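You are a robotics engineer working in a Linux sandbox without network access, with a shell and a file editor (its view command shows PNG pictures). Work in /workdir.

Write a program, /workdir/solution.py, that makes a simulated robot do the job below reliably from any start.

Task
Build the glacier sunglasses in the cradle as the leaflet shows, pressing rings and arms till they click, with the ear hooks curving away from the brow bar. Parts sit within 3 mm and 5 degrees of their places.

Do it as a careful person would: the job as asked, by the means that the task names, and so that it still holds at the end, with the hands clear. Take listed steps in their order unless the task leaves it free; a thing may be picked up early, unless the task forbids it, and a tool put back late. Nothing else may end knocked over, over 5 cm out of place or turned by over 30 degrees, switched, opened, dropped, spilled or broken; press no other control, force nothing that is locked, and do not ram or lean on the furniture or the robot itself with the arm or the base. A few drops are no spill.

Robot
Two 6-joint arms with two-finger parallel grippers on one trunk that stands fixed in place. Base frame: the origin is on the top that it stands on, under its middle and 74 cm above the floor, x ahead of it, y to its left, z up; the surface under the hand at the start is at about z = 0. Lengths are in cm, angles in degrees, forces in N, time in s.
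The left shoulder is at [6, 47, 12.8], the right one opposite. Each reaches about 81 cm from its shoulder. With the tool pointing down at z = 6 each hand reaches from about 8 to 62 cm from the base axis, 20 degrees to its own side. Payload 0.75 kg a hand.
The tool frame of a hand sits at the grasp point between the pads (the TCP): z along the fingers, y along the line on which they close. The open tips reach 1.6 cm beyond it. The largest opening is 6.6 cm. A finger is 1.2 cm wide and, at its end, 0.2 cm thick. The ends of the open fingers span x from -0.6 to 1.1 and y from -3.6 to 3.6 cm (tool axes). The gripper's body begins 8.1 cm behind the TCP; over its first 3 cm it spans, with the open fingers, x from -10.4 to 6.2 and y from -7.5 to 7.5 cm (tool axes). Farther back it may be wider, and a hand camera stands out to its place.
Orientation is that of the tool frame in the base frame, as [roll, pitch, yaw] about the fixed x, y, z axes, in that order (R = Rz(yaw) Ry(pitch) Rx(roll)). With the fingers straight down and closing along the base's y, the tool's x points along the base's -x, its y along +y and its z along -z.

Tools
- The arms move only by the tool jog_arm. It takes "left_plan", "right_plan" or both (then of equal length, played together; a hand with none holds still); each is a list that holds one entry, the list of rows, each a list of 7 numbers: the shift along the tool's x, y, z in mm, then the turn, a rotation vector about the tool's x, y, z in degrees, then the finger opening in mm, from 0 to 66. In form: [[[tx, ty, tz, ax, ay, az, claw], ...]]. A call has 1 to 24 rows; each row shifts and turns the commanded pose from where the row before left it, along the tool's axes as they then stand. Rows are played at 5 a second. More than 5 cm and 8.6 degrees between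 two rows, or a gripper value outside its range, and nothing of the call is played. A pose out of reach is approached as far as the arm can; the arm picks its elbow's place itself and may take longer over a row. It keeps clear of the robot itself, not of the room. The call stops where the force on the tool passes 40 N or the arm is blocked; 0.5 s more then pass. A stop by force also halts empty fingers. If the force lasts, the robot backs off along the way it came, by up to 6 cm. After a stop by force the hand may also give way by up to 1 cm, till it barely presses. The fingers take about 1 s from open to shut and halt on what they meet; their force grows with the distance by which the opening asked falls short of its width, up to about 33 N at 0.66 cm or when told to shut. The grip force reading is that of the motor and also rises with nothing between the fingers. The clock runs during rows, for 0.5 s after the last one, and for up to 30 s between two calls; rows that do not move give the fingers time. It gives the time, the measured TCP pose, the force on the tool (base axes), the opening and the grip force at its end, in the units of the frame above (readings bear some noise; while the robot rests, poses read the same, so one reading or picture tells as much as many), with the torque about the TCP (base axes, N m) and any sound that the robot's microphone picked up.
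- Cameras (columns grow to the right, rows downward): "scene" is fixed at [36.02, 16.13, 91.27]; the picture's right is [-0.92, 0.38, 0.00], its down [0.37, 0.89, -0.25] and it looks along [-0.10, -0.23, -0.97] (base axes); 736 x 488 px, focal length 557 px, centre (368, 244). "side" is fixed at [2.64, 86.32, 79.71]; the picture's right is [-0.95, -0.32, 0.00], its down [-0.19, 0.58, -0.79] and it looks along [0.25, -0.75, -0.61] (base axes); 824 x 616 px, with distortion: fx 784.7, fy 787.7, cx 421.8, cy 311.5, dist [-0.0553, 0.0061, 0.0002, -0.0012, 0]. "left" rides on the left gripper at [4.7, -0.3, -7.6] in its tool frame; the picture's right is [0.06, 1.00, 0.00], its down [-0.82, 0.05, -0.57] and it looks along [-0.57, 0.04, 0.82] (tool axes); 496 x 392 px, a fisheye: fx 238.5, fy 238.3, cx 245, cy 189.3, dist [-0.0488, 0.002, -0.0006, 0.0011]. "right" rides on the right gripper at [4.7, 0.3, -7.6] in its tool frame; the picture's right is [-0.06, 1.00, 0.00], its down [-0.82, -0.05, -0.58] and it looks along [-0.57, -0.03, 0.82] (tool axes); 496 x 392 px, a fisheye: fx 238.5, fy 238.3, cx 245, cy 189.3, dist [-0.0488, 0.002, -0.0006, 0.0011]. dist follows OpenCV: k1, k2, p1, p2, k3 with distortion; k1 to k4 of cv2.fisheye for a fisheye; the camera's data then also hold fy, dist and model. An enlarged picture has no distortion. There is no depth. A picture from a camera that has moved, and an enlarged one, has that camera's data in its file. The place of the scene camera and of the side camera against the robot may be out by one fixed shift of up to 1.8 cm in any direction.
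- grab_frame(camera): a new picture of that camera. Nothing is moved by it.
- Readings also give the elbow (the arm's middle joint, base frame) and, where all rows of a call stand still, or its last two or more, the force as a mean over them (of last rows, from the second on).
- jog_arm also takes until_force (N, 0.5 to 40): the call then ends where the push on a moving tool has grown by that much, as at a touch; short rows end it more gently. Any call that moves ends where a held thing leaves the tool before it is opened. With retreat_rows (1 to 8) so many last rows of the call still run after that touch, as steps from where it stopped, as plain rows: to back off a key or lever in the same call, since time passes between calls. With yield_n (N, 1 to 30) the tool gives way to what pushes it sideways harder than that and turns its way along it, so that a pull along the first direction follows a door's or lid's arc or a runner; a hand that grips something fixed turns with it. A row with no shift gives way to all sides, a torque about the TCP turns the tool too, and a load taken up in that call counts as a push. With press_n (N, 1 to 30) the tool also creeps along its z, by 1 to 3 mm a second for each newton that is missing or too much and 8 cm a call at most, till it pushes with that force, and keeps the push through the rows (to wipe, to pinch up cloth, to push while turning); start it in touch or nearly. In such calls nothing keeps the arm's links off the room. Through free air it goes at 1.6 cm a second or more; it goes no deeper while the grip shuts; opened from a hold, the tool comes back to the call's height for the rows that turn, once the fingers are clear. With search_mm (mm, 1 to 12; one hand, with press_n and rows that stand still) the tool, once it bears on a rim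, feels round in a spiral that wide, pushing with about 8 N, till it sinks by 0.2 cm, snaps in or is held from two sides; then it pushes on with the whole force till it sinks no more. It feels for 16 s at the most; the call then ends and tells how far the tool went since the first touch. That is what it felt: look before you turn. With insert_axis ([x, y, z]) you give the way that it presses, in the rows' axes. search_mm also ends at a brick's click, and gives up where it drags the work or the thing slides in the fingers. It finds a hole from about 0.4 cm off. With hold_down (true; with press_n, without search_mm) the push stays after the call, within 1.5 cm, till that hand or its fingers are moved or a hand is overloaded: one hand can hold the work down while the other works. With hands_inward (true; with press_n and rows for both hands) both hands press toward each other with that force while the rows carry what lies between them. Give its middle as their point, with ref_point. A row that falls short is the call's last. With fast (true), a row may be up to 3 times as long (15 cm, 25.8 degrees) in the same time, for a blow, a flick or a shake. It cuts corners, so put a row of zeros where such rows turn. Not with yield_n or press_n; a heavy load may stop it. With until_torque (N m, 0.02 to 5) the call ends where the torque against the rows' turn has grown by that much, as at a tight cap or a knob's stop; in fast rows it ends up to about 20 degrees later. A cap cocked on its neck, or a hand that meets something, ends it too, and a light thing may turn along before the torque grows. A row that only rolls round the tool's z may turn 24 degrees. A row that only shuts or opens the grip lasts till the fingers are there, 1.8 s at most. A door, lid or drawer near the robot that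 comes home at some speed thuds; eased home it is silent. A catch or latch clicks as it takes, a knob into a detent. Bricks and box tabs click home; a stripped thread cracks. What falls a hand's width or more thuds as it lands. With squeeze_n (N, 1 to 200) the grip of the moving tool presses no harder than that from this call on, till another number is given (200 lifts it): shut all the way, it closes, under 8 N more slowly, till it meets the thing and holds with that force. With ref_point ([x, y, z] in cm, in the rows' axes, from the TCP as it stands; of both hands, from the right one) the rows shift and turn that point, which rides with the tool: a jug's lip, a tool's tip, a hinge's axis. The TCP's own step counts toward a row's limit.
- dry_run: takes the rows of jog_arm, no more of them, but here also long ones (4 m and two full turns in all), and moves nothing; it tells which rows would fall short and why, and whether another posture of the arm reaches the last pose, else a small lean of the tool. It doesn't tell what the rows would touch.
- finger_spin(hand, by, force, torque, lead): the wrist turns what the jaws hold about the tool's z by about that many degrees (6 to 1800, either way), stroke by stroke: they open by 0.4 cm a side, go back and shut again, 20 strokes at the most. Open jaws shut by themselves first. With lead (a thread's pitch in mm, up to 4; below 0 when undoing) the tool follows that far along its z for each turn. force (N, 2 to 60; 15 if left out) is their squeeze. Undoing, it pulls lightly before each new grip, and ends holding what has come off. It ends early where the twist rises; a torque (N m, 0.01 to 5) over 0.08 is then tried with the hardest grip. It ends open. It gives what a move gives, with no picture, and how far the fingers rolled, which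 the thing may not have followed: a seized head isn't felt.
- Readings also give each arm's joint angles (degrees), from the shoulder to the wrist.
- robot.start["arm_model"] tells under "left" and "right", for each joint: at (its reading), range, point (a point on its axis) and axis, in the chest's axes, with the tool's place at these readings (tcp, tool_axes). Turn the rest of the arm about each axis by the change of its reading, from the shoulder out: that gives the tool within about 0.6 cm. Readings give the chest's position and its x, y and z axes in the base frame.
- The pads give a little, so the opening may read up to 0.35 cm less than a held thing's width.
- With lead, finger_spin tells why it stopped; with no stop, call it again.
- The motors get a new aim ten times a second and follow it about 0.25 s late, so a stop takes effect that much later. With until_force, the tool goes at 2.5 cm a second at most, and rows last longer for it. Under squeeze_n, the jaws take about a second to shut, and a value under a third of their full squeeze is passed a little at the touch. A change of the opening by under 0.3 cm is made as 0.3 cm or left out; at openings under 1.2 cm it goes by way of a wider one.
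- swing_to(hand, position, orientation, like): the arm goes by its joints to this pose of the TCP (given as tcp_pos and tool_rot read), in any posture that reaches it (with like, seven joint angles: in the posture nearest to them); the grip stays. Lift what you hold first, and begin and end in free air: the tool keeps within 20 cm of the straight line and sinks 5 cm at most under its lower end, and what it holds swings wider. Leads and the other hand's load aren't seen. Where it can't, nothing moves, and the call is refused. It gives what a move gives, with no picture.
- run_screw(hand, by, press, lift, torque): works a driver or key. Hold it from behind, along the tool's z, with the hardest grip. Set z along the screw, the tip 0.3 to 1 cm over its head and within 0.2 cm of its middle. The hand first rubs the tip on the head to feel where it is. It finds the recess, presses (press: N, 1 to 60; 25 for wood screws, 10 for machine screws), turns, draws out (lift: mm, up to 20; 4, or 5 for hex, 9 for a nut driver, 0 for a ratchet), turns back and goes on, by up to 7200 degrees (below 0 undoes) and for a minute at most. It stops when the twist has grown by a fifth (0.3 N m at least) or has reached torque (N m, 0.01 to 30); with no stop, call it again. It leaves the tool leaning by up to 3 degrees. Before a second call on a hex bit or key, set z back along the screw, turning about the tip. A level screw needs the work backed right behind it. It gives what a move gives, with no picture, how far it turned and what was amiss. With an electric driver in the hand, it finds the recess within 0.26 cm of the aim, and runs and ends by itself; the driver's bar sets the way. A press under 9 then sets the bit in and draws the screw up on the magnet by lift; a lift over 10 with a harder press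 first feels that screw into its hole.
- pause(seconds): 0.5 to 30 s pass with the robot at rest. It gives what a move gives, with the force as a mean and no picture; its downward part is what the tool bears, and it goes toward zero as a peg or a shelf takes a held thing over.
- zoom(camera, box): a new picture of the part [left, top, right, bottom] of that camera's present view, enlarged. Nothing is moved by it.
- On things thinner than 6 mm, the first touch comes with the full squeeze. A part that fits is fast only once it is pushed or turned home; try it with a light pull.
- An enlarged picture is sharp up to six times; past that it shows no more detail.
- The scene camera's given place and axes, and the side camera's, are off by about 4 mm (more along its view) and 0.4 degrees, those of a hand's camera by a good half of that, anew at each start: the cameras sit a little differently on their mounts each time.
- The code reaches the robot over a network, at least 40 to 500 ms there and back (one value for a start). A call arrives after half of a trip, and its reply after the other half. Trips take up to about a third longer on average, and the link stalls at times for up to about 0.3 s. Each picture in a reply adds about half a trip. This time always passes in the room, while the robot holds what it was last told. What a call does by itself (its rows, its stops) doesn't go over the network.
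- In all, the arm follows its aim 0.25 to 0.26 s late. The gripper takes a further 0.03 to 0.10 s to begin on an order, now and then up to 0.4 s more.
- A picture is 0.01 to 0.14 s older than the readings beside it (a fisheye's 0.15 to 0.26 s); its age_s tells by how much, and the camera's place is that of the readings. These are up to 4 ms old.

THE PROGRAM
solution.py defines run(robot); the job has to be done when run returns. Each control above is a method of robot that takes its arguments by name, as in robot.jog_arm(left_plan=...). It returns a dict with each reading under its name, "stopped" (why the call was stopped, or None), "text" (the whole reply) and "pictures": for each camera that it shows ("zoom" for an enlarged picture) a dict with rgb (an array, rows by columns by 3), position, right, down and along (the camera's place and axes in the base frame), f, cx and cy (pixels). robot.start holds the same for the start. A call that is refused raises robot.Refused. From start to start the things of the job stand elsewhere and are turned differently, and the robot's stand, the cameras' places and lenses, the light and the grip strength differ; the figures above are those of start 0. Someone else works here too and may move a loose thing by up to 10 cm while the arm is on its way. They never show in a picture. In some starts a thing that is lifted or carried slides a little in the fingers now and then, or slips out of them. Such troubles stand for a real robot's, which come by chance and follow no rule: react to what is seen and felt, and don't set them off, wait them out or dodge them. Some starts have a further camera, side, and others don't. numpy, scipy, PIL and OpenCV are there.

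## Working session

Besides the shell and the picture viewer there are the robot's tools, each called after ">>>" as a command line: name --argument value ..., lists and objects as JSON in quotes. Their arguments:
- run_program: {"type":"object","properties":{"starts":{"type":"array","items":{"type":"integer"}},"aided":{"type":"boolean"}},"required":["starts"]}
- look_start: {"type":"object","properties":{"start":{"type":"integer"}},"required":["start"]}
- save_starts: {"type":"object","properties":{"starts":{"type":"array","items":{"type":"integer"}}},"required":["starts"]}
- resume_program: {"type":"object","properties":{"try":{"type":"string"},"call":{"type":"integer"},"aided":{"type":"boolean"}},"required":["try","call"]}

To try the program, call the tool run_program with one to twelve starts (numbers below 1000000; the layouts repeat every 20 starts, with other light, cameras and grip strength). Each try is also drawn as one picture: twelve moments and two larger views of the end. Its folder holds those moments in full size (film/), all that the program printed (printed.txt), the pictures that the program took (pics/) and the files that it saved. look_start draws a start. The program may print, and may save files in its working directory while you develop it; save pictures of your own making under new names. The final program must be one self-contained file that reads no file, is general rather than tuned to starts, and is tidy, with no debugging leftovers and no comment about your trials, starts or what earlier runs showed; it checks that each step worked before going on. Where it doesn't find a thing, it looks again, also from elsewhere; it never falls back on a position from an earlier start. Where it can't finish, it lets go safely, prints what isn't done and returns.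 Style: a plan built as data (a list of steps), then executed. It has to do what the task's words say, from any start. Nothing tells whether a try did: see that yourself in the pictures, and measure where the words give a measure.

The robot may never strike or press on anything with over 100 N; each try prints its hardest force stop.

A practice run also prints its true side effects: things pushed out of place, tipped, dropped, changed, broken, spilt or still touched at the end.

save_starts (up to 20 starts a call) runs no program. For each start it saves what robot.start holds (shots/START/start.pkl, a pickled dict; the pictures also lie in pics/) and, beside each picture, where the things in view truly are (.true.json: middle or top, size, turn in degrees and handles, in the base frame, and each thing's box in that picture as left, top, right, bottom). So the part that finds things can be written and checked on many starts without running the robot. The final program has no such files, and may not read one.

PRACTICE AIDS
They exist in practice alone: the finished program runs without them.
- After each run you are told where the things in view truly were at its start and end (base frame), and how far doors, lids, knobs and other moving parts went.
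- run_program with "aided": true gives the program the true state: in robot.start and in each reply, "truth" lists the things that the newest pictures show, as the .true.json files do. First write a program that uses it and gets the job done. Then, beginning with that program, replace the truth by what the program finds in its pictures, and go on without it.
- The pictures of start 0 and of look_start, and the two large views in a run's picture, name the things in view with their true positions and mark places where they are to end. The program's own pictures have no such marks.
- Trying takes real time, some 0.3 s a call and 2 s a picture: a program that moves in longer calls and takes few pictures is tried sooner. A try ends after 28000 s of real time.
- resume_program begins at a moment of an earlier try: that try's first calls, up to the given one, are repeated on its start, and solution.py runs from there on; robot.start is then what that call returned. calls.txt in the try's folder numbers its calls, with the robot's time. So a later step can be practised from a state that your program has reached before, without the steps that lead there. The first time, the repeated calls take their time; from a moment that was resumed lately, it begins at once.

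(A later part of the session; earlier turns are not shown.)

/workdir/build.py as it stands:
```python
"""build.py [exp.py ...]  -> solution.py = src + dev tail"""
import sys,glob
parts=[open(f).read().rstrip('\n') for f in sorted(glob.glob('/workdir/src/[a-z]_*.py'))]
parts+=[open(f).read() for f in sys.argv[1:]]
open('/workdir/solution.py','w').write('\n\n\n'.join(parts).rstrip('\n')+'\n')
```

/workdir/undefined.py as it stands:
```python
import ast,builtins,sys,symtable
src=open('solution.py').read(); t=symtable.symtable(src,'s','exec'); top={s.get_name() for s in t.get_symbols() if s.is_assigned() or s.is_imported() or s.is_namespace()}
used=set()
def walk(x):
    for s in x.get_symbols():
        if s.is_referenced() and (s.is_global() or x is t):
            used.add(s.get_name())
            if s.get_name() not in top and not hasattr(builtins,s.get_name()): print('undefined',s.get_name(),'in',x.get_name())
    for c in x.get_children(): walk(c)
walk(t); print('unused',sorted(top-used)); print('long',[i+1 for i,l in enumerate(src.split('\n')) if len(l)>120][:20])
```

```bash
cd /workdir && cat cfg.py && python build.py tail_dev.py tail_log.py cfg.py && python undefined.py; wc -l src/*.py solution.py
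```

```text
unused ['HOOK_NIPS', 'io']
long [2244, 2247, 2262, 2272, 2273, 2278, 2292, 2296, 2309, 2333, 2335, 2352, 2357, 2378]
   216 src/a_geometry.py
   100 src/b_shapes.py
   262 src/c_vision.py
    85 src/d_chain.py
   157 src/e_hand.py
   136 src/f_scene.py
   206 src/g_motion.py
   253 src/h_grasps.py
   266 src/i_finder.py
   294 src/j_skills.py
   242 src/k_plan.py
    93 src/kin0.py
  2388 solution.py
  4698 total
```

```bash
cd /workdir && cat src/a_geometry.py src/b_shapes.py src/c_vision.py
```

```text
import itertools
import re
from collections import Counter
from dataclasses import dataclass, field, replace

import cv2
import numpy as np
from scipy.linalg import block_diag
from scipy.spatial import ConvexHull
from scipy.spatial.transform import Rotation

# ---------------------------------------------------------------------------
# Poses (4 x 4 matrices; lengths in cm)
# ---------------------------------------------------------------------------

X, Y, Z = np.eye(3)
LEVEL = np.array([1, 1, 1e-3, 1e-3, 1e-3, 1])    # the freedom of a thing that lies on a level top


def pose(p=(0, 0, 0), R=None):
    T = np.eye(4)
    T[:3, 3] = p
    if R is not None:
        T[:3, :3] = R
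    return T


def inv(T):
    return pose(-T[:3, :3].T @ T[:3, 3], T[:3, :3].T)


def apply(T, P):
    return np.asarray(P, float) @ T[:3, :3].T + T[:3, 3]


def rot(v):
    return cv2.Rodrigues(np.array(v, float))[0]


def rotvec(R):
    v = np.array([R[2, 1] - R[1, 2], R[0, 2] - R[2, 0], R[1, 0] - R[0, 1]]) / 2
    sine, cosine = np.sqrt(v @ v), (R[0, 0] + R[1, 1] + R[2, 2] - 1) / 2
    if cosine < -0.99:
        return Rotation.from_matrix(R).as_rotvec()
    return v * np.arctan2(sine, cosine) / max(sine, 1e-12)


def turn(axis, degrees):
    return rot(np.radians(degrees) * np.asarray(axis, float))


def twist(d):
    """The pose that shifts by d[:3] and turns by the rotation vector d[3:]."""
    return pose(d[:3], rot(d[3:]))


def untwist(T):
    return np.r_[T[:3, 3], rotvec(T[:3, :3])]


def levelled(T):
    """What is left of a pose if it can only slide and turn on the level."""
    return twist(untwist(T) * LEVEL)


def adjoint(T):
    """The matrix that takes a small twist in the frame T to the frame that T is given in."""
    R = T[:3, :3]
    return np.block([[R, np.cross(T[:3, 3], R.T).T], [np.zeros((3, 3)), R]])


def shifted(T, d):
    return pose(d) @ T


def unit(v):
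    v = np.asarray(v, float)
    return v / np.maximum(np.linalg.norm(v, axis=-1, keepdims=True), 1e-12)


def nearest_rotation(M):
    u, _, v = np.linalg.svd(M)
    return u @ v


def angle_between(a, b):
    return np.degrees(np.arccos(np.clip(unit(a) @ unit(b), -1, 1)))


def swing(axis, a, b):
    """The angle (radians) about an axis that brings the vector a nearest to b."""
    return np.arctan2(np.linalg.det([axis, a, b]), a @ b - (axis @ a) * (axis @ b))


def gap(A, B):
    """Distance (cm) and angle (degrees) between two poses."""
    d = untwist(inv(A) @ B)
    return np.linalg.norm(d[:3]), np.degrees(np.linalg.norm(d[3:]))


def blend(A, B, s):
    return pose(A[:3, 3] + s * (B[:3, 3] - A[:3, 3]),
                rot(s * rotvec(B[:3, :3] @ A[:3, :3].T)) @ A[:3, :3])


def line(A, B, stride):
    """Poses from A to B, at most stride (cm) and 2.5 times as many degrees apart."""
    distance, angle = gap(A, B)
    n = max(1, int(np.ceil(max(distance, 0.4 * angle) / stride)))
    return [blend(A, B, (k + 1) / n) for k in range(n)]


def tool_axes(yaw, tilt=0.0):
    """Fingers down, then leaning by tilt toward the compass direction yaw."""
    return turn(Z, yaw) @ turn(Y, -tilt) @ np.diag([-1.0, 1.0, -1.0])


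# ---------------------------------------------------------------------------
# Shapes: unions of convex pieces
# ---------------------------------------------------------------------------

class Shape:
    """A rigid shape made of convex pieces, each given as (corner points, material)."""

    def __init__(self, pieces, grain=0.2):
        self.corners = np.vstack([v for v, _ in pieces])
        self.material = np.array([MATERIALS.index(m) for _, m in pieces])
        self.low = np.array([v.min(0) for v, _ in pieces])
        self.high = np.array([v.max(0) for v, _ in pieces])
        self.centre = (self.low + self.high) / 2
        self.radius = np.array([np.linalg.norm(v - c, axis=1).max()
                                for (v, _), c in zip(pieces, self.centre)])
        planes, edges, normals, first = [], [], [], 0
        for k, (v, _) in enumerate(pieces):
            hull = ConvexHull(v)
            eq = hull.equations
            planes.append(eq[np.unique(eq.round(5) + 0.0, axis=0, return_index=True)[1]])
            for i, (face, neighbours) in enumerate(zip(hull.simplices, hull.neighbors)):
                for n, j in enumerate(neighbours):
                    if j > i and eq[i, :3] @ eq[j, :3] < 0.99995:
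                        edges.append([*(np.delete(face, n) + first), k])
                        normals.append([eq[i, :3], eq[j, :3]])
            first += len(v)
        most = max(map(len, planes))
        self.planes = np.array([np.resize(p, (most, 4)) for p in planes])
        self.edges, self.normals = np.array(edges), np.array(normals)
        self.middle = (self.corners.min(0) + self.corners.max(0)) / 2
        self.half = np.ptp(self.corners, axis=0) / 2
        lines = [np.linspace(a, b, 2 + int(np.linalg.norm(b - a) / grain))
                 for a, b in self.corners[self.edges[:, :2]]]
        points = np.vstack([self.corners] + lines)
        self.points = points[np.unique((points / grain).round(), axis=0, return_index=True)[1]]

    def cast(self, eye, rays):
        """Distance to the first hit of each ray, and the piece that is hit."""
        to = self.centre - eye
        along = rays @ to.T
        near = (to ** 2).sum(1) - along ** 2 < self.radius ** 2
        ray, piece = np.nonzero(near & (along > -self.radius))
        planes = self.planes[piece]
        slope = np.einsum('nkj,nj->nk', planes[..., :3], rays[ray])
        slope[np.abs(slope) < 1e-12] = 1e-12
        t = -(planes[..., :3] @ eye + planes[..., 3]) / slope
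        enter = np.where(slope < 0, t, -np.inf).max(1, initial=-np.inf)
        hit = (enter < np.where(slope > 0, t, np.inf).min(1, initial=np.inf)) & (enter > 0)
        order = np.flatnonzero(hit)[np.argsort(-enter[hit])]
        depth, which = np.full(len(rays), np.inf), np.zeros(len(rays), int)
        depth[ray[order]], which[ray[order]] = enter[order], piece[order]
        return depth, which

    def distance(self, P, within=3.0):
        """Rough distance of each point from the shape, negative inside, at most within."""
        out = np.full(len(P), float(within))
        near = np.flatnonzero((np.abs(P - self.middle) < self.half + within).all(1))
        if len(near):
            outside = (np.maximum(P[near, None] - self.high, self.low - P[near, None])).max(2)
            point, piece = np.nonzero(outside < within)
            planes = self.planes[piece]
            d = np.einsum('nkj,nj->nk', planes[..., :3], P[near[point]]) + planes[..., 3]
            np.minimum.at(out, near[point], np.maximum(d.max(1), outside[point, piece]))
        return out

    def outline(self, eye):
        """Edges that part a face turned toward the eye from one turned away."""
        facing = np.einsum('nkj,nj->nk', self.normals, eye - self.corners[self.edges[:, 0]]) > 0
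        return self.edges[facing[:, 0] != facing[:, 1]]


def section(z, wide_x, wide_y, corner=0.0, at=(0, 0)):
    """A level rectangle, with rounded corners if a corner radius is given."""
    arc = [(0, 0)] if corner == 0 else [(0, 1), (0.293, 0.293), (1, 0)]
    return np.array([(at[0] + sx * (wide_x / 2 - a * corner), at[1] + sy * (wide_y / 2 - b * corner), z)
                     for sx in (-1, 1) for sy in (-1, 1) for a, b in arc])


def box(z0, z1, wide_x, wide_y, corner=0.0, at=(0, 0)):
    return np.vstack([section(z, wide_x, wide_y, corner, at) for z in (z0, z1)])


def circle(z, radius, at=(0, 0), n=40):
    a = np.arange(n) * 2 * np.pi / n
    radius *= 1 + (np.pi / n) ** 2 / 3
    return np.c_[at[0] + radius * np.cos(a), at[1] + radius * np.sin(a), np.full(n, z)]


def disc(z0, z1, radius, at=(0, 0), n=40):
    return np.vstack([circle(z, radius, at, n) for z in (z0, z1)])


def tube(z0, z1, inner, outer, at=(0, 0), n=36):
    rims = np.array([circle(z, r, at, n) for z in (z0, z1) for r in (inner, outer)])
    return [np.vstack([rims[:, i - 1], rims[:, i]]) for i in range(n)]


def of(material, *pieces):
    return [(np.asarray(p, float), material) for p in pieces]
# ---------------------------------------------------------------------------
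# What the things look like. The world's frame is fixed to the board, under the cradle's middle,
# with x toward the brow bar's side; each part's frame is upright when it is built in.
# ---------------------------------------------------------------------------

COLOURS = {'room': (140, 134, 120), 'table': (146, 136, 118), 'wood': (150, 115, 72), 'mat': (188, 182, 164),
           'steel': (75, 73, 68), 'yellow': (158, 122, 20), 'glass': (12, 11, 9), 'grey': (54, 50, 45),
           'brown': (58, 30, 12), 'red': (105, 24, 15), 'finger': (25, 23, 20), 'paper': (170, 160, 143),
           'chrome': (75, 73, 68)}
SHADE = {'steel': 0.35, 'chrome': 0.35, 'mat': 0.15, 'glass': 0.4, 'room': 0.4, 'paper': 0.2, 'table': 0.25}
MATERIALS = list(COLOURS)
BOTH = (1, -1)

BOARD_TOP, MAT_TOP = 0.6, 2.6
RIM_Y, RIM_TOP, LIP_TOP = 3.6, 0.6, 0.2
SOCKET_X, SOCKET_Y, SOCKET_TOP = 0.8, 7.05, 1.2
ARM_LENGTH, TENON, HOOK_DEPTH = 11.5, 0.78, 1.88
FINGERTIP = 1.6


def board_shape():
    return Shape(
        of('wood', box(0, BOARD_TOP, 20, 54, at=(2.5, 0)),
           *[box(BOARD_TOP, 3.1, 2.0, 1.6, 0.1, (9.7, 3 * s)) for s in BOTH],
           *[disc(BOARD_TOP, 1.6, 2.2, (-2, y), 20) for y in (-13.5, -22.5)],
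           *[box(BOARD_TOP, 1.4, 0.8, 0.6, at=(9.1, y)) for y in (-20, -24.5)],
           *[box(BOARD_TOP, 1.9, 0.8, 0.35, at=(8.5, y)) for y in (-10, -15)],
           *[box(BOARD_TOP, 1.5, 6.6, 0.7, at=(8.5, y)) for y in (13, 20)])
        + of('steel', *[disc(BOARD_TOP, 1.8, 1.4, (-2, y), 20) for y in (12.5, 21.5)]), grain=0.3)


def cradle_shape():
    block = np.vstack([section(BOARD_TOP, 9, 18, 0.2), section(2.3, 9, 18, 0.2),
                       section(2.44, 8.88, 17.88, 0.14), section(2.5, 8.6, 17.6)])
    pins = [np.vstack([disc(MAT_TOP, 2.95, 0.3, at, 12), circle(3.2, 0.15, at, 12)])
            for at in itertools.product((2.45, -2.45), (5.52, -5.52))]
    return Shape(of('mat', box(2.5, MAT_TOP, 8, 17)) + of('chrome', block) + of('steel', *pins), grain=0.3)


def frame_shape():
    pieces = [box(0, 0.5, 0.66, 2.2, at=(0.74, 0)), box(0, 0.33, 0.28, 4.4, at=(2.31, 0))]
    for s in BOTH:
        pieces += tube(LIP_TOP, RIM_TOP - 0.04, 2.35, 2.75, (0, s * RIM_Y))
        pieces += tube(0, LIP_TOP, 2.08, 2.74, (0, s * RIM_Y))
        pieces += [box(0, SOCKET_TOP, 1.5, 1.0, 0.19, (SOCKET_X, s * SOCKET_Y)),
                   box(0.1, 0.6, 0.8, 0.5, at=(SOCKET_X, s * 6.35))]
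    return Shape(of('yellow', *pieces))


def arm_shape():
    blade = np.vstack([box(TENON, 8.59, 0.89, 0.4, 0.08), section(9.37, 0.43, 0.23, 0.06)])
    tip = np.vstack([box(9.37, ARM_LENGTH - 0.15, 0.4, 0.2, 0.04), section(ARM_LENGTH, 0.22, 0.08)])
    return Shape(of('yellow', blade) + of('steel', tip, box(0, TENON, 0.6, 0.3, 0.04)))


def shield_shape():
    wings = [(s * x, y, z) for s in BOTH for y in (0.11, -0.11) for x, z in ((2.25, 0), (1.97, 1.15), (0.7, 2.8))]
    return Shape(of('brown', box(0, 3.0, 1.39, 0.9, 0.17), wings))


def hook_shape():
    bend = [circle(0, 0.33 - 0.1 * a / 90, n=10) @ turn(Y, -a).T + (-2.19, 0, 1.98) + 2.19 * turn(Y, -a) @ X
            for a in range(0, 91, 15)]
    return Shape(of('red', box(0, 2.14, 0.86, 0.65, 0.17), *map(np.vstack, zip(bend, bend[1:]))))


def finger_shape(side):
    """A finger in the tool's frame, with its pad at y = 0."""
    wedge = [(x, y, FINGERTIP) for x in (-0.45, 0.6) for y in (0, 0.15)]
    wedge += [(1.72, 0.52, -3.9), (1.72, 2.38, -3.9)] + [(x, y, -5.8) for x in (-2.82, 1.6) for y in (0.69, 2.54)]
    knuckle = [(x, y, z) for y in (0.6, 2.56)
               for x, z in ((1.6, -3.9), (2.35, -4.45), (2.6, -5.1), (2.4, -5.7), (1.8, -6.15), (0, -5))]
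    root = box(-8.1, -5.7, 4.7, 1.9, at=(-0.48, 1.62))
    return Shape(of('finger', *[np.array(p) * (1, side, 1) for p in (wedge, knuckle, root)]), grain=0.3)


def palm_shape():
    """The gripper's body with its rail, its cameras and the wrist."""
    return Shape(of('finger', box(-11.2, -8.1, 5.6, 15, at=(-0.4, 0)), box(-10.5, -7.5, 4, 2.8, at=(4.3, 0)),
                    box(-13.5, -8.1, 5.5, 5, at=(-8.2, 0)), box(-14, -10.5, 7, 4, at=(-4.5, 0)),
                    box(-23, -11, 6.5, 7.5)), grain=0.8)


SHAPES = {
    'board': board_shape(), 'cradle': cradle_shape(), 'frame': frame_shape(), 'arm': arm_shape(),
    'shield': shield_shape(), 'hook': hook_shape(), 'lens': Shape(of('glass', disc(0, 0.2, 2.25, n=48))),
    'ring': Shape(of('grey', *tube(0.33, 0.5, 2.05, 2.64), *tube(0, 0.33, 2.07, 2.28))),
    'table': Shape(of('table', box(-2, 0, 80, 150)), grain=50),
    'leaflet': Shape(of('paper', np.r_[section(0, 20, 56, at=(26.3, 0)), section(27, 1, 56, at=(35, 0))]), grain=3),
    'finger+': finger_shape(1), 'finger-': finger_shape(-1), 'palm': palm_shape(),
    'forearm': Shape(of('finger', box(-33, 0, 6, 6)), grain=2),
}

UPRIGHT, FLAT, OVERTURNED = np.eye(3), turn(X, 90), turn(X, 180)
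# The ways in which each part can come to rest, the usual one first.
RESTS = {'frame': [UPRIGHT, OVERTURNED], 'lens': [UPRIGHT], 'ring': [UPRIGHT, OVERTURNED],
         'arm': [UPRIGHT, FLAT, turn(Y, 90)], 'shield': [UPRIGHT, FLAT, OVERTURNED], 'hook': [UPRIGHT, FLAT, FLAT.T]}
# The board's stands for parts: where a part sits on each, and how far it has to be lifted off.
STANDS = {'lens': [((-2, y, 1.8), 0.0) for y in (12.5, 21.5)], 'ring': [((-2, y, 1.6), 0.4) for y in (-13.5, -22.5)],
          'arm': [((9.7, y, BOARD_TOP), 2.5) for y in (3, -3)], 'hook': [((9.12, y, 1.45), 1.0) for y in (-20, -24.5)]}
# ---------------------------------------------------------------------------
# Seeing: fit the outlines of the shapes to the edges in the pictures
# ---------------------------------------------------------------------------

DARK = 12.0    # added to colours before their logarithm is taken
# How far (cm) a seen edge may lie off a shape's edge; reflections blur those of the cradle's block and mat.
EDGE_ERROR = np.array([0.15 if material in ('chrome', 'mat') else 0.012 for material in MATERIALS])


@dataclass(eq=False)
class Body:
    """A shape at a pose, given in the frame of its parent, with the covariance of that pose."""
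    name: str
    shape: Shape = None
    local: np.ndarray = field(default_factory=pose)
    parent: 'Body' = None
    matched: bool = True
    doubt: np.ndarray = field(default_factory=lambda: 1e-8 * np.eye(6))
    pivot: np.ndarray = field(default_factory=pose)    # the frame, in its own, in which it shifts and turns
    freedom: object = 1.0                              # how freely, along and about each axis
    fast: bool = False                                 # it has clicked into its parent
    missed: int = 0                                    # looks on end that should have shown it, and did not

    @property
    def T(self):
        return self.local if self.parent is None else self.parent.T @ self.local

    @property
    def middle(self):
        return apply(self.T, self.shape.middle)

    def put(self, T, parent=None, pivot=None, freedom=1.0):
        self.parent, self.freedom, self.missed = parent, freedom, 0
        self.local = T if parent is None else inv(parent.T) @ T
        self.pivot = pose(self.shape.middle) if pivot is None else pivot

    def lineage(self):
        return [self] + ([] if self.parent is None else self.parent.lineage())

    def loosen(self, shift, degrees, afresh=False):
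        """Allow for unseen motion."""
        A = adjoint(self.pivot) * np.repeat([shift, np.radians(degrees)], 3) * self.freedom
        self.doubt = A @ A.T + (0 if afresh else self.doubt)


class Shot:
    """A picture, taken by a camera that is a Body (x right, y down, z ahead)."""

    def __init__(self, picture, camera):
        self.camera = camera
        self.screens = []    # bodies that stood in its view, but have moved on since
        self.rgb = picture['rgb'].astype(np.float32)
        self.size = np.array(self.rgb.shape[1::-1])
        self.f = np.array([picture['f'], picture.get('fy', picture['f'])])
        self.centre = np.array([picture['cx'], picture['cy']]) - 0.5
        self.fisheye = picture['dist'] if picture.get('model') == 'fisheye' else None

    def bend(self, a):
        return a * np.polyval([*self.fisheye[::-1], 1], a * a)

    def project(self, P):
        """Pixels of points that are given in the camera's frame."""
        if self.fisheye is None:
            return self.centre + self.f * P[..., :2] / np.maximum(P[..., 2:], 1e-3)
        r = np.maximum(np.linalg.norm(P[..., :2], axis=-1, keepdims=True), 1e-9)
        return self.centre + self.f * P[..., :2] / r * self.bend(np.minimum(np.arctan2(r, P[..., 2:]), 1.5))

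    def rays(self, uv):
        """Unit rays of pixels, in the camera's frame."""
        xy = (uv - self.centre) / self.f
        if self.fisheye is None:
            return unit(np.concatenate([xy, np.ones_like(xy[..., :1])], axis=-1))
        table = np.linspace(0, 1.5, 300)
        a = np.interp(np.linalg.norm(xy, axis=-1, keepdims=True), self.bend(table), table)
        return np.concatenate([unit(xy) * np.sin(a), np.cos(a)], axis=-1)

    def pixels(self, P):
        return self.project(apply(inv(self.camera.T), P))

    def shows(self, uv, margin=3):
        inside = ((uv > margin) & (uv < self.size - 1 - margin)).all(-1)
        if self.fisheye is not None:
            inside &= np.linalg.norm(uv - self.centre, axis=-1) < self.size[0] / 2 - 5 - margin
        return inside

    def colours(self, uv):
        uv = uv.astype(np.float32)
        return cv2.remap(self.rgb, uv[..., 0], uv[..., 1], cv2.INTER_LINEAR, borderMode=cv2.BORDER_REPLICATE)

    def cast(self, bodies, uv):
        """What the pixels should show: distance, number of the body, and material."""
        rays, C = self.rays(uv), self.camera.T
        depth, number = np.full(len(uv), np.inf), np.full(len(uv), -1)
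        material = np.full(len(uv), MATERIALS.index('room'))
        for k, body in enumerate(bodies):
            V = inv(body.T) @ C
            d, piece = body.shape.cast(V[:3, 3], rays @ V[:3, :3].T)
            nearer = d < depth
            depth[nearer], number[nearer] = d[nearer], k
            material[nearer] = body.shape.material[piece[nearer]]
        return depth, number, material


def edge_weights():
    """For each pair of materials, weights on log colour that make their step about 1."""
    logs = np.log(np.array([COLOURS[m] for m in MATERIALS]) + DARK)
    shade = np.array([SHADE.get(m, 0.3) for m in MATERIALS])
    weights = np.zeros((len(logs), len(logs), 3))
    for a, b in itertools.permutations(range(len(logs)), 2):
        step = logs[a] - logs[b]
        w = np.linalg.solve(0.012 * np.eye(3) + shade[a] ** 2 + shade[b] ** 2, step)
        if w @ step > 2.0:
            weights[a, b] = w / (w @ step)
    return weights


EDGE_WEIGHTS = edge_weights()


def outline_samples(shot, body, bodies, spacing):
    """Points on the visible outline of a body, with the colour step expected across each."""
    shape, V = body.shape, inv(shot.camera.T) @ body.T
    edges = shape.outline(inv(V)[:3, 3])
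    A, B = (apply(V, shape.corners[edges[:, i]]) for i in (0, 1))
    sweep = np.arccos(np.clip((unit(A) * unit(B)).sum(1), -1, 1))
    wanted = np.minimum(sweep * shot.f[0] / spacing, 400)
    count = np.diff(np.floor(np.cumsum(np.r_[0.5, wanted]))).astype(int)
    e = np.repeat(np.arange(len(edges)), count)
    s = (np.arange(len(e)) - np.repeat(np.cumsum(count) - count, count) + 0.5) / count[e]
    P = A[e] + s[:, None] * (B - A)[e]
    uv = shot.project(P)
    keep = shot.shows(uv, 5) & (P[:, 2] > 0.5)
    e, P, uv = e[keep], P[keep], uv[keep]
    along = unit(shot.project(P + 0.01 * unit(B - A)[e]) - uv)
    normal = np.c_[along[:, 1], -along[:, 0]]
    inward = shot.project(P + 0.01 * unit(apply(V, shape.centre[edges[e, 2]]) - P)) - uv
    normal *= np.where((normal * inward).sum(1) > 0, -1, 1)[:, None]
    probes = uv + np.array([-2.0, -0.1, 0.1, 2.5])[:, None, None] * normal
    depth, number, material = (a.reshape(4, -1) for a in shot.cast(bodies + shot.screens, probes.reshape(-1, 2)))
    weights = EDGE_WEIGHTS[material[1], material[2]]
    keep = ((number[1] == bodies.index(body)) & (depth[1] > np.linalg.norm(P, axis=1) - 0.6)
            & (material[1] == shape.material[edges[e, 2]]) & (material[0] == material[1])
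            & (material[2] == material[3]) & weights.any(1))
    return dict(P=apply(inv(V), P[keep]), normal=normal[keep], weights=weights[keep],
                error=EDGE_ERROR[material[1, keep]])


def find_edges(shot, uv, normal, weights, reach):
    """Offset (px) along each normal of the best matching edge within reach; nan where none is."""
    n = int(np.ceil(reach.max())) + 4
    t = np.arange(-n, n + 1)
    along = np.c_[-normal[:, 1], normal[:, 0]]
    line = uv[:, None] + t[:, None] * normal[:, None]
    colour = sum(shot.colours(line + k * along[:, None]) for k in (-2, -1, 0, 1, 2)) / 5
    level = np.einsum('ntc,nc->nt', np.log(colour + DARK), weights)
    step = (level[:, :-4] + level[:, 1:-3] - level[:, 3:-1] - level[:, 4:]) / 2
    t = t[2:-2]
    peak = np.zeros(step.shape, bool)
    peak[:, 1:-1] = (step[:, 1:-1] >= step[:, :-2]) & (step[:, 1:-1] > step[:, 2:]) & (step[:, 1:-1] > 0.2)
    peak &= (np.abs(t) <= reach[:, None] + 0.5) & shot.shows(line[:, 2:-2])
    score = np.where(peak, np.minimum(step, 0.8) * np.exp(-0.7 * (t / reach[:, None]) ** 2), 0)
    best = np.clip(score.argmax(1), 2, len(t) - 3)
    window = colour[np.arange(len(uv))[:, None], best[:, None] + np.arange(-2, 7).clip(-1, 5)[1:-1]]
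    rise = np.diff(window, axis=1)
    rise = np.maximum(np.einsum('ntc,nc->nt', rise, window[:, -2] - window[:, 1]), 0) ** 2
    offset = t[best] + (rise @ (np.arange(6) - 2.5)) / np.maximum(rise.sum(1), 1e-9)
    return np.where(score.max(1) > 0, offset, np.nan)


def residual_rows(shot, body, samples, free):
    """Pixels of the samples, and how their offsets change with the free poses and with place."""
    P = apply(body.T, samples['P'])
    uv = shot.pixels(P)
    slope = np.einsum('knj,nj->nk', shot.pixels(P + 1e-3 * np.eye(3)[:, None]) - uv, samples['normal']) * 1e3
    J = np.zeros((len(P), 6 * len(free)))
    moved, seeing = body.lineage(), shot.camera.lineage()
    for k, other in enumerate(free):
        sign = (other in moved) - (other in seeing)
        if sign:
            T = other.T
            J[:, 6 * k:6 * k + 6] = sign * np.c_[slope @ T[:3, :3], np.cross(P - T[:3, 3], slope) @ T[:3, :3]]
    return uv, J, slope


@dataclass
class Fit:
    """The outcome of a fit: for each body, how many samples were looked for and were found."""
    shots: list
    sought: Counter = field(default_factory=Counter)
    found: Counter = field(default_factory=Counter)

    def share(self, body):
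        return self.found[body] / max(self.sought[body], 1)

    def sees(self, body, share=0.5, least=15):
        return self.found[body] >= least and self.share(body) >= share

    @property
    def hits(self):
        return sum(self.found.values())

    @property
    def overall(self):
        return self.hits / max(sum(self.sought.values()), 1)


def fit(shots, bodies, free, rounds=7, spacing=9):
    """Move the free bodies, within their doubts, till the outlines lie on the pictures' edges."""
    before = [body.local for body in free]
    doubt = block_diag(*[body.doubt for body in free])
    prior, d = np.linalg.inv(doubt), np.zeros(len(doubt))
    for stage in range(rounds):
        if stage in (0, 2, rounds - 2):
            groups = [(shot, body, outline_samples(shot, body, bodies, spacing)) for shot in shots for body in bodies
                      if body.matched and set(free) & {*body.lineage(), *shot.camera.lineage()}]
            groups = [group for group in groups if len(group[2]['P'])]
        targets = []
        for shot, body, samples in groups:
            uv, J, slope = residual_rows(shot, body, samples, free)
            floor = np.hypot(0.45, samples['error'] * np.linalg.norm(slope, axis=1))
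            reach = np.clip(2.5 * np.sqrt(((J @ doubt) * J).sum(1)), 2 + 2 * floor, 70)
            offset = find_edges(shot, uv, samples['normal'], samples['weights'], reach)
            targets.append(((uv * samples['normal']).sum(1) + offset, floor, reach))
        for narrow in (0.5, 0.2, 0.08):
            H, g, result = prior.copy(), -prior @ d, Fit(shots)
            for (shot, body, samples), (target, floor, reach) in zip(groups, targets):
                uv, J, _ = residual_rows(shot, body, samples, free)
                miss = np.nan_to_num(target - (uv * samples['normal']).sum(1), nan=1e3)
                scale = np.maximum(floor, narrow * reach)
                w = (1 + (miss / scale / 2) ** 2) ** -2 / scale ** 2 / 4
                H += J.T @ (w[:, None] * J)
                g += J.T @ (w * miss)
                result.sought[body] += len(miss)
                result.found[body] += int((np.abs(miss) < 2.5 * floor).sum())
            d = d + np.linalg.solve(H, g)
            for body, T, step in zip(free, before, d.reshape(-1, 6)):
                body.local = T @ twist(step)
        after = np.linalg.inv(H)
        doubt = 0.25 * doubt + after
    for k, body in enumerate(free):
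        body.doubt = after[6 * k:6 * k + 6, 6 * k:6 * k + 6]
    return result


def refit(shots, bodies, part, hints=(), guesses=()):
    """Fit one part afresh from where it is, from round about and from other poses (in its parent's frame).

    The best fit is kept; of fits that are about as good, one from a hint; if all are bad, none.
    """
    random, spread = np.random.default_rng(0), np.repeat([0.2, np.radians(5)], 3) * part.freedom
    nearby = [part.local @ part.pivot @ twist(random.normal(0, spread)) @ inv(part.pivot) for _ in range(6)]
    fits = [(8, part.local, part.doubt, Fit(shots))]
    for starts, favour, plays in (([part.local, *hints], 1.08, (0.1, 0.05)), (nearby, 1, (0.12, 0.05)),
                                  (guesses, 1, (0.3, 0.15, 0.05))):
        for start in starts:
            part.local = start
            for play in plays:
                part.loosen(play, 25 * play, afresh=True)
                seen = fit(shots, bodies, [part])
            fits.append((favour * seen.hits * seen.overall, part.local, part.doubt, seen))
    _, part.local, part.doubt, seen = max(fits, key=lambda found: found[0])
    return seen
```

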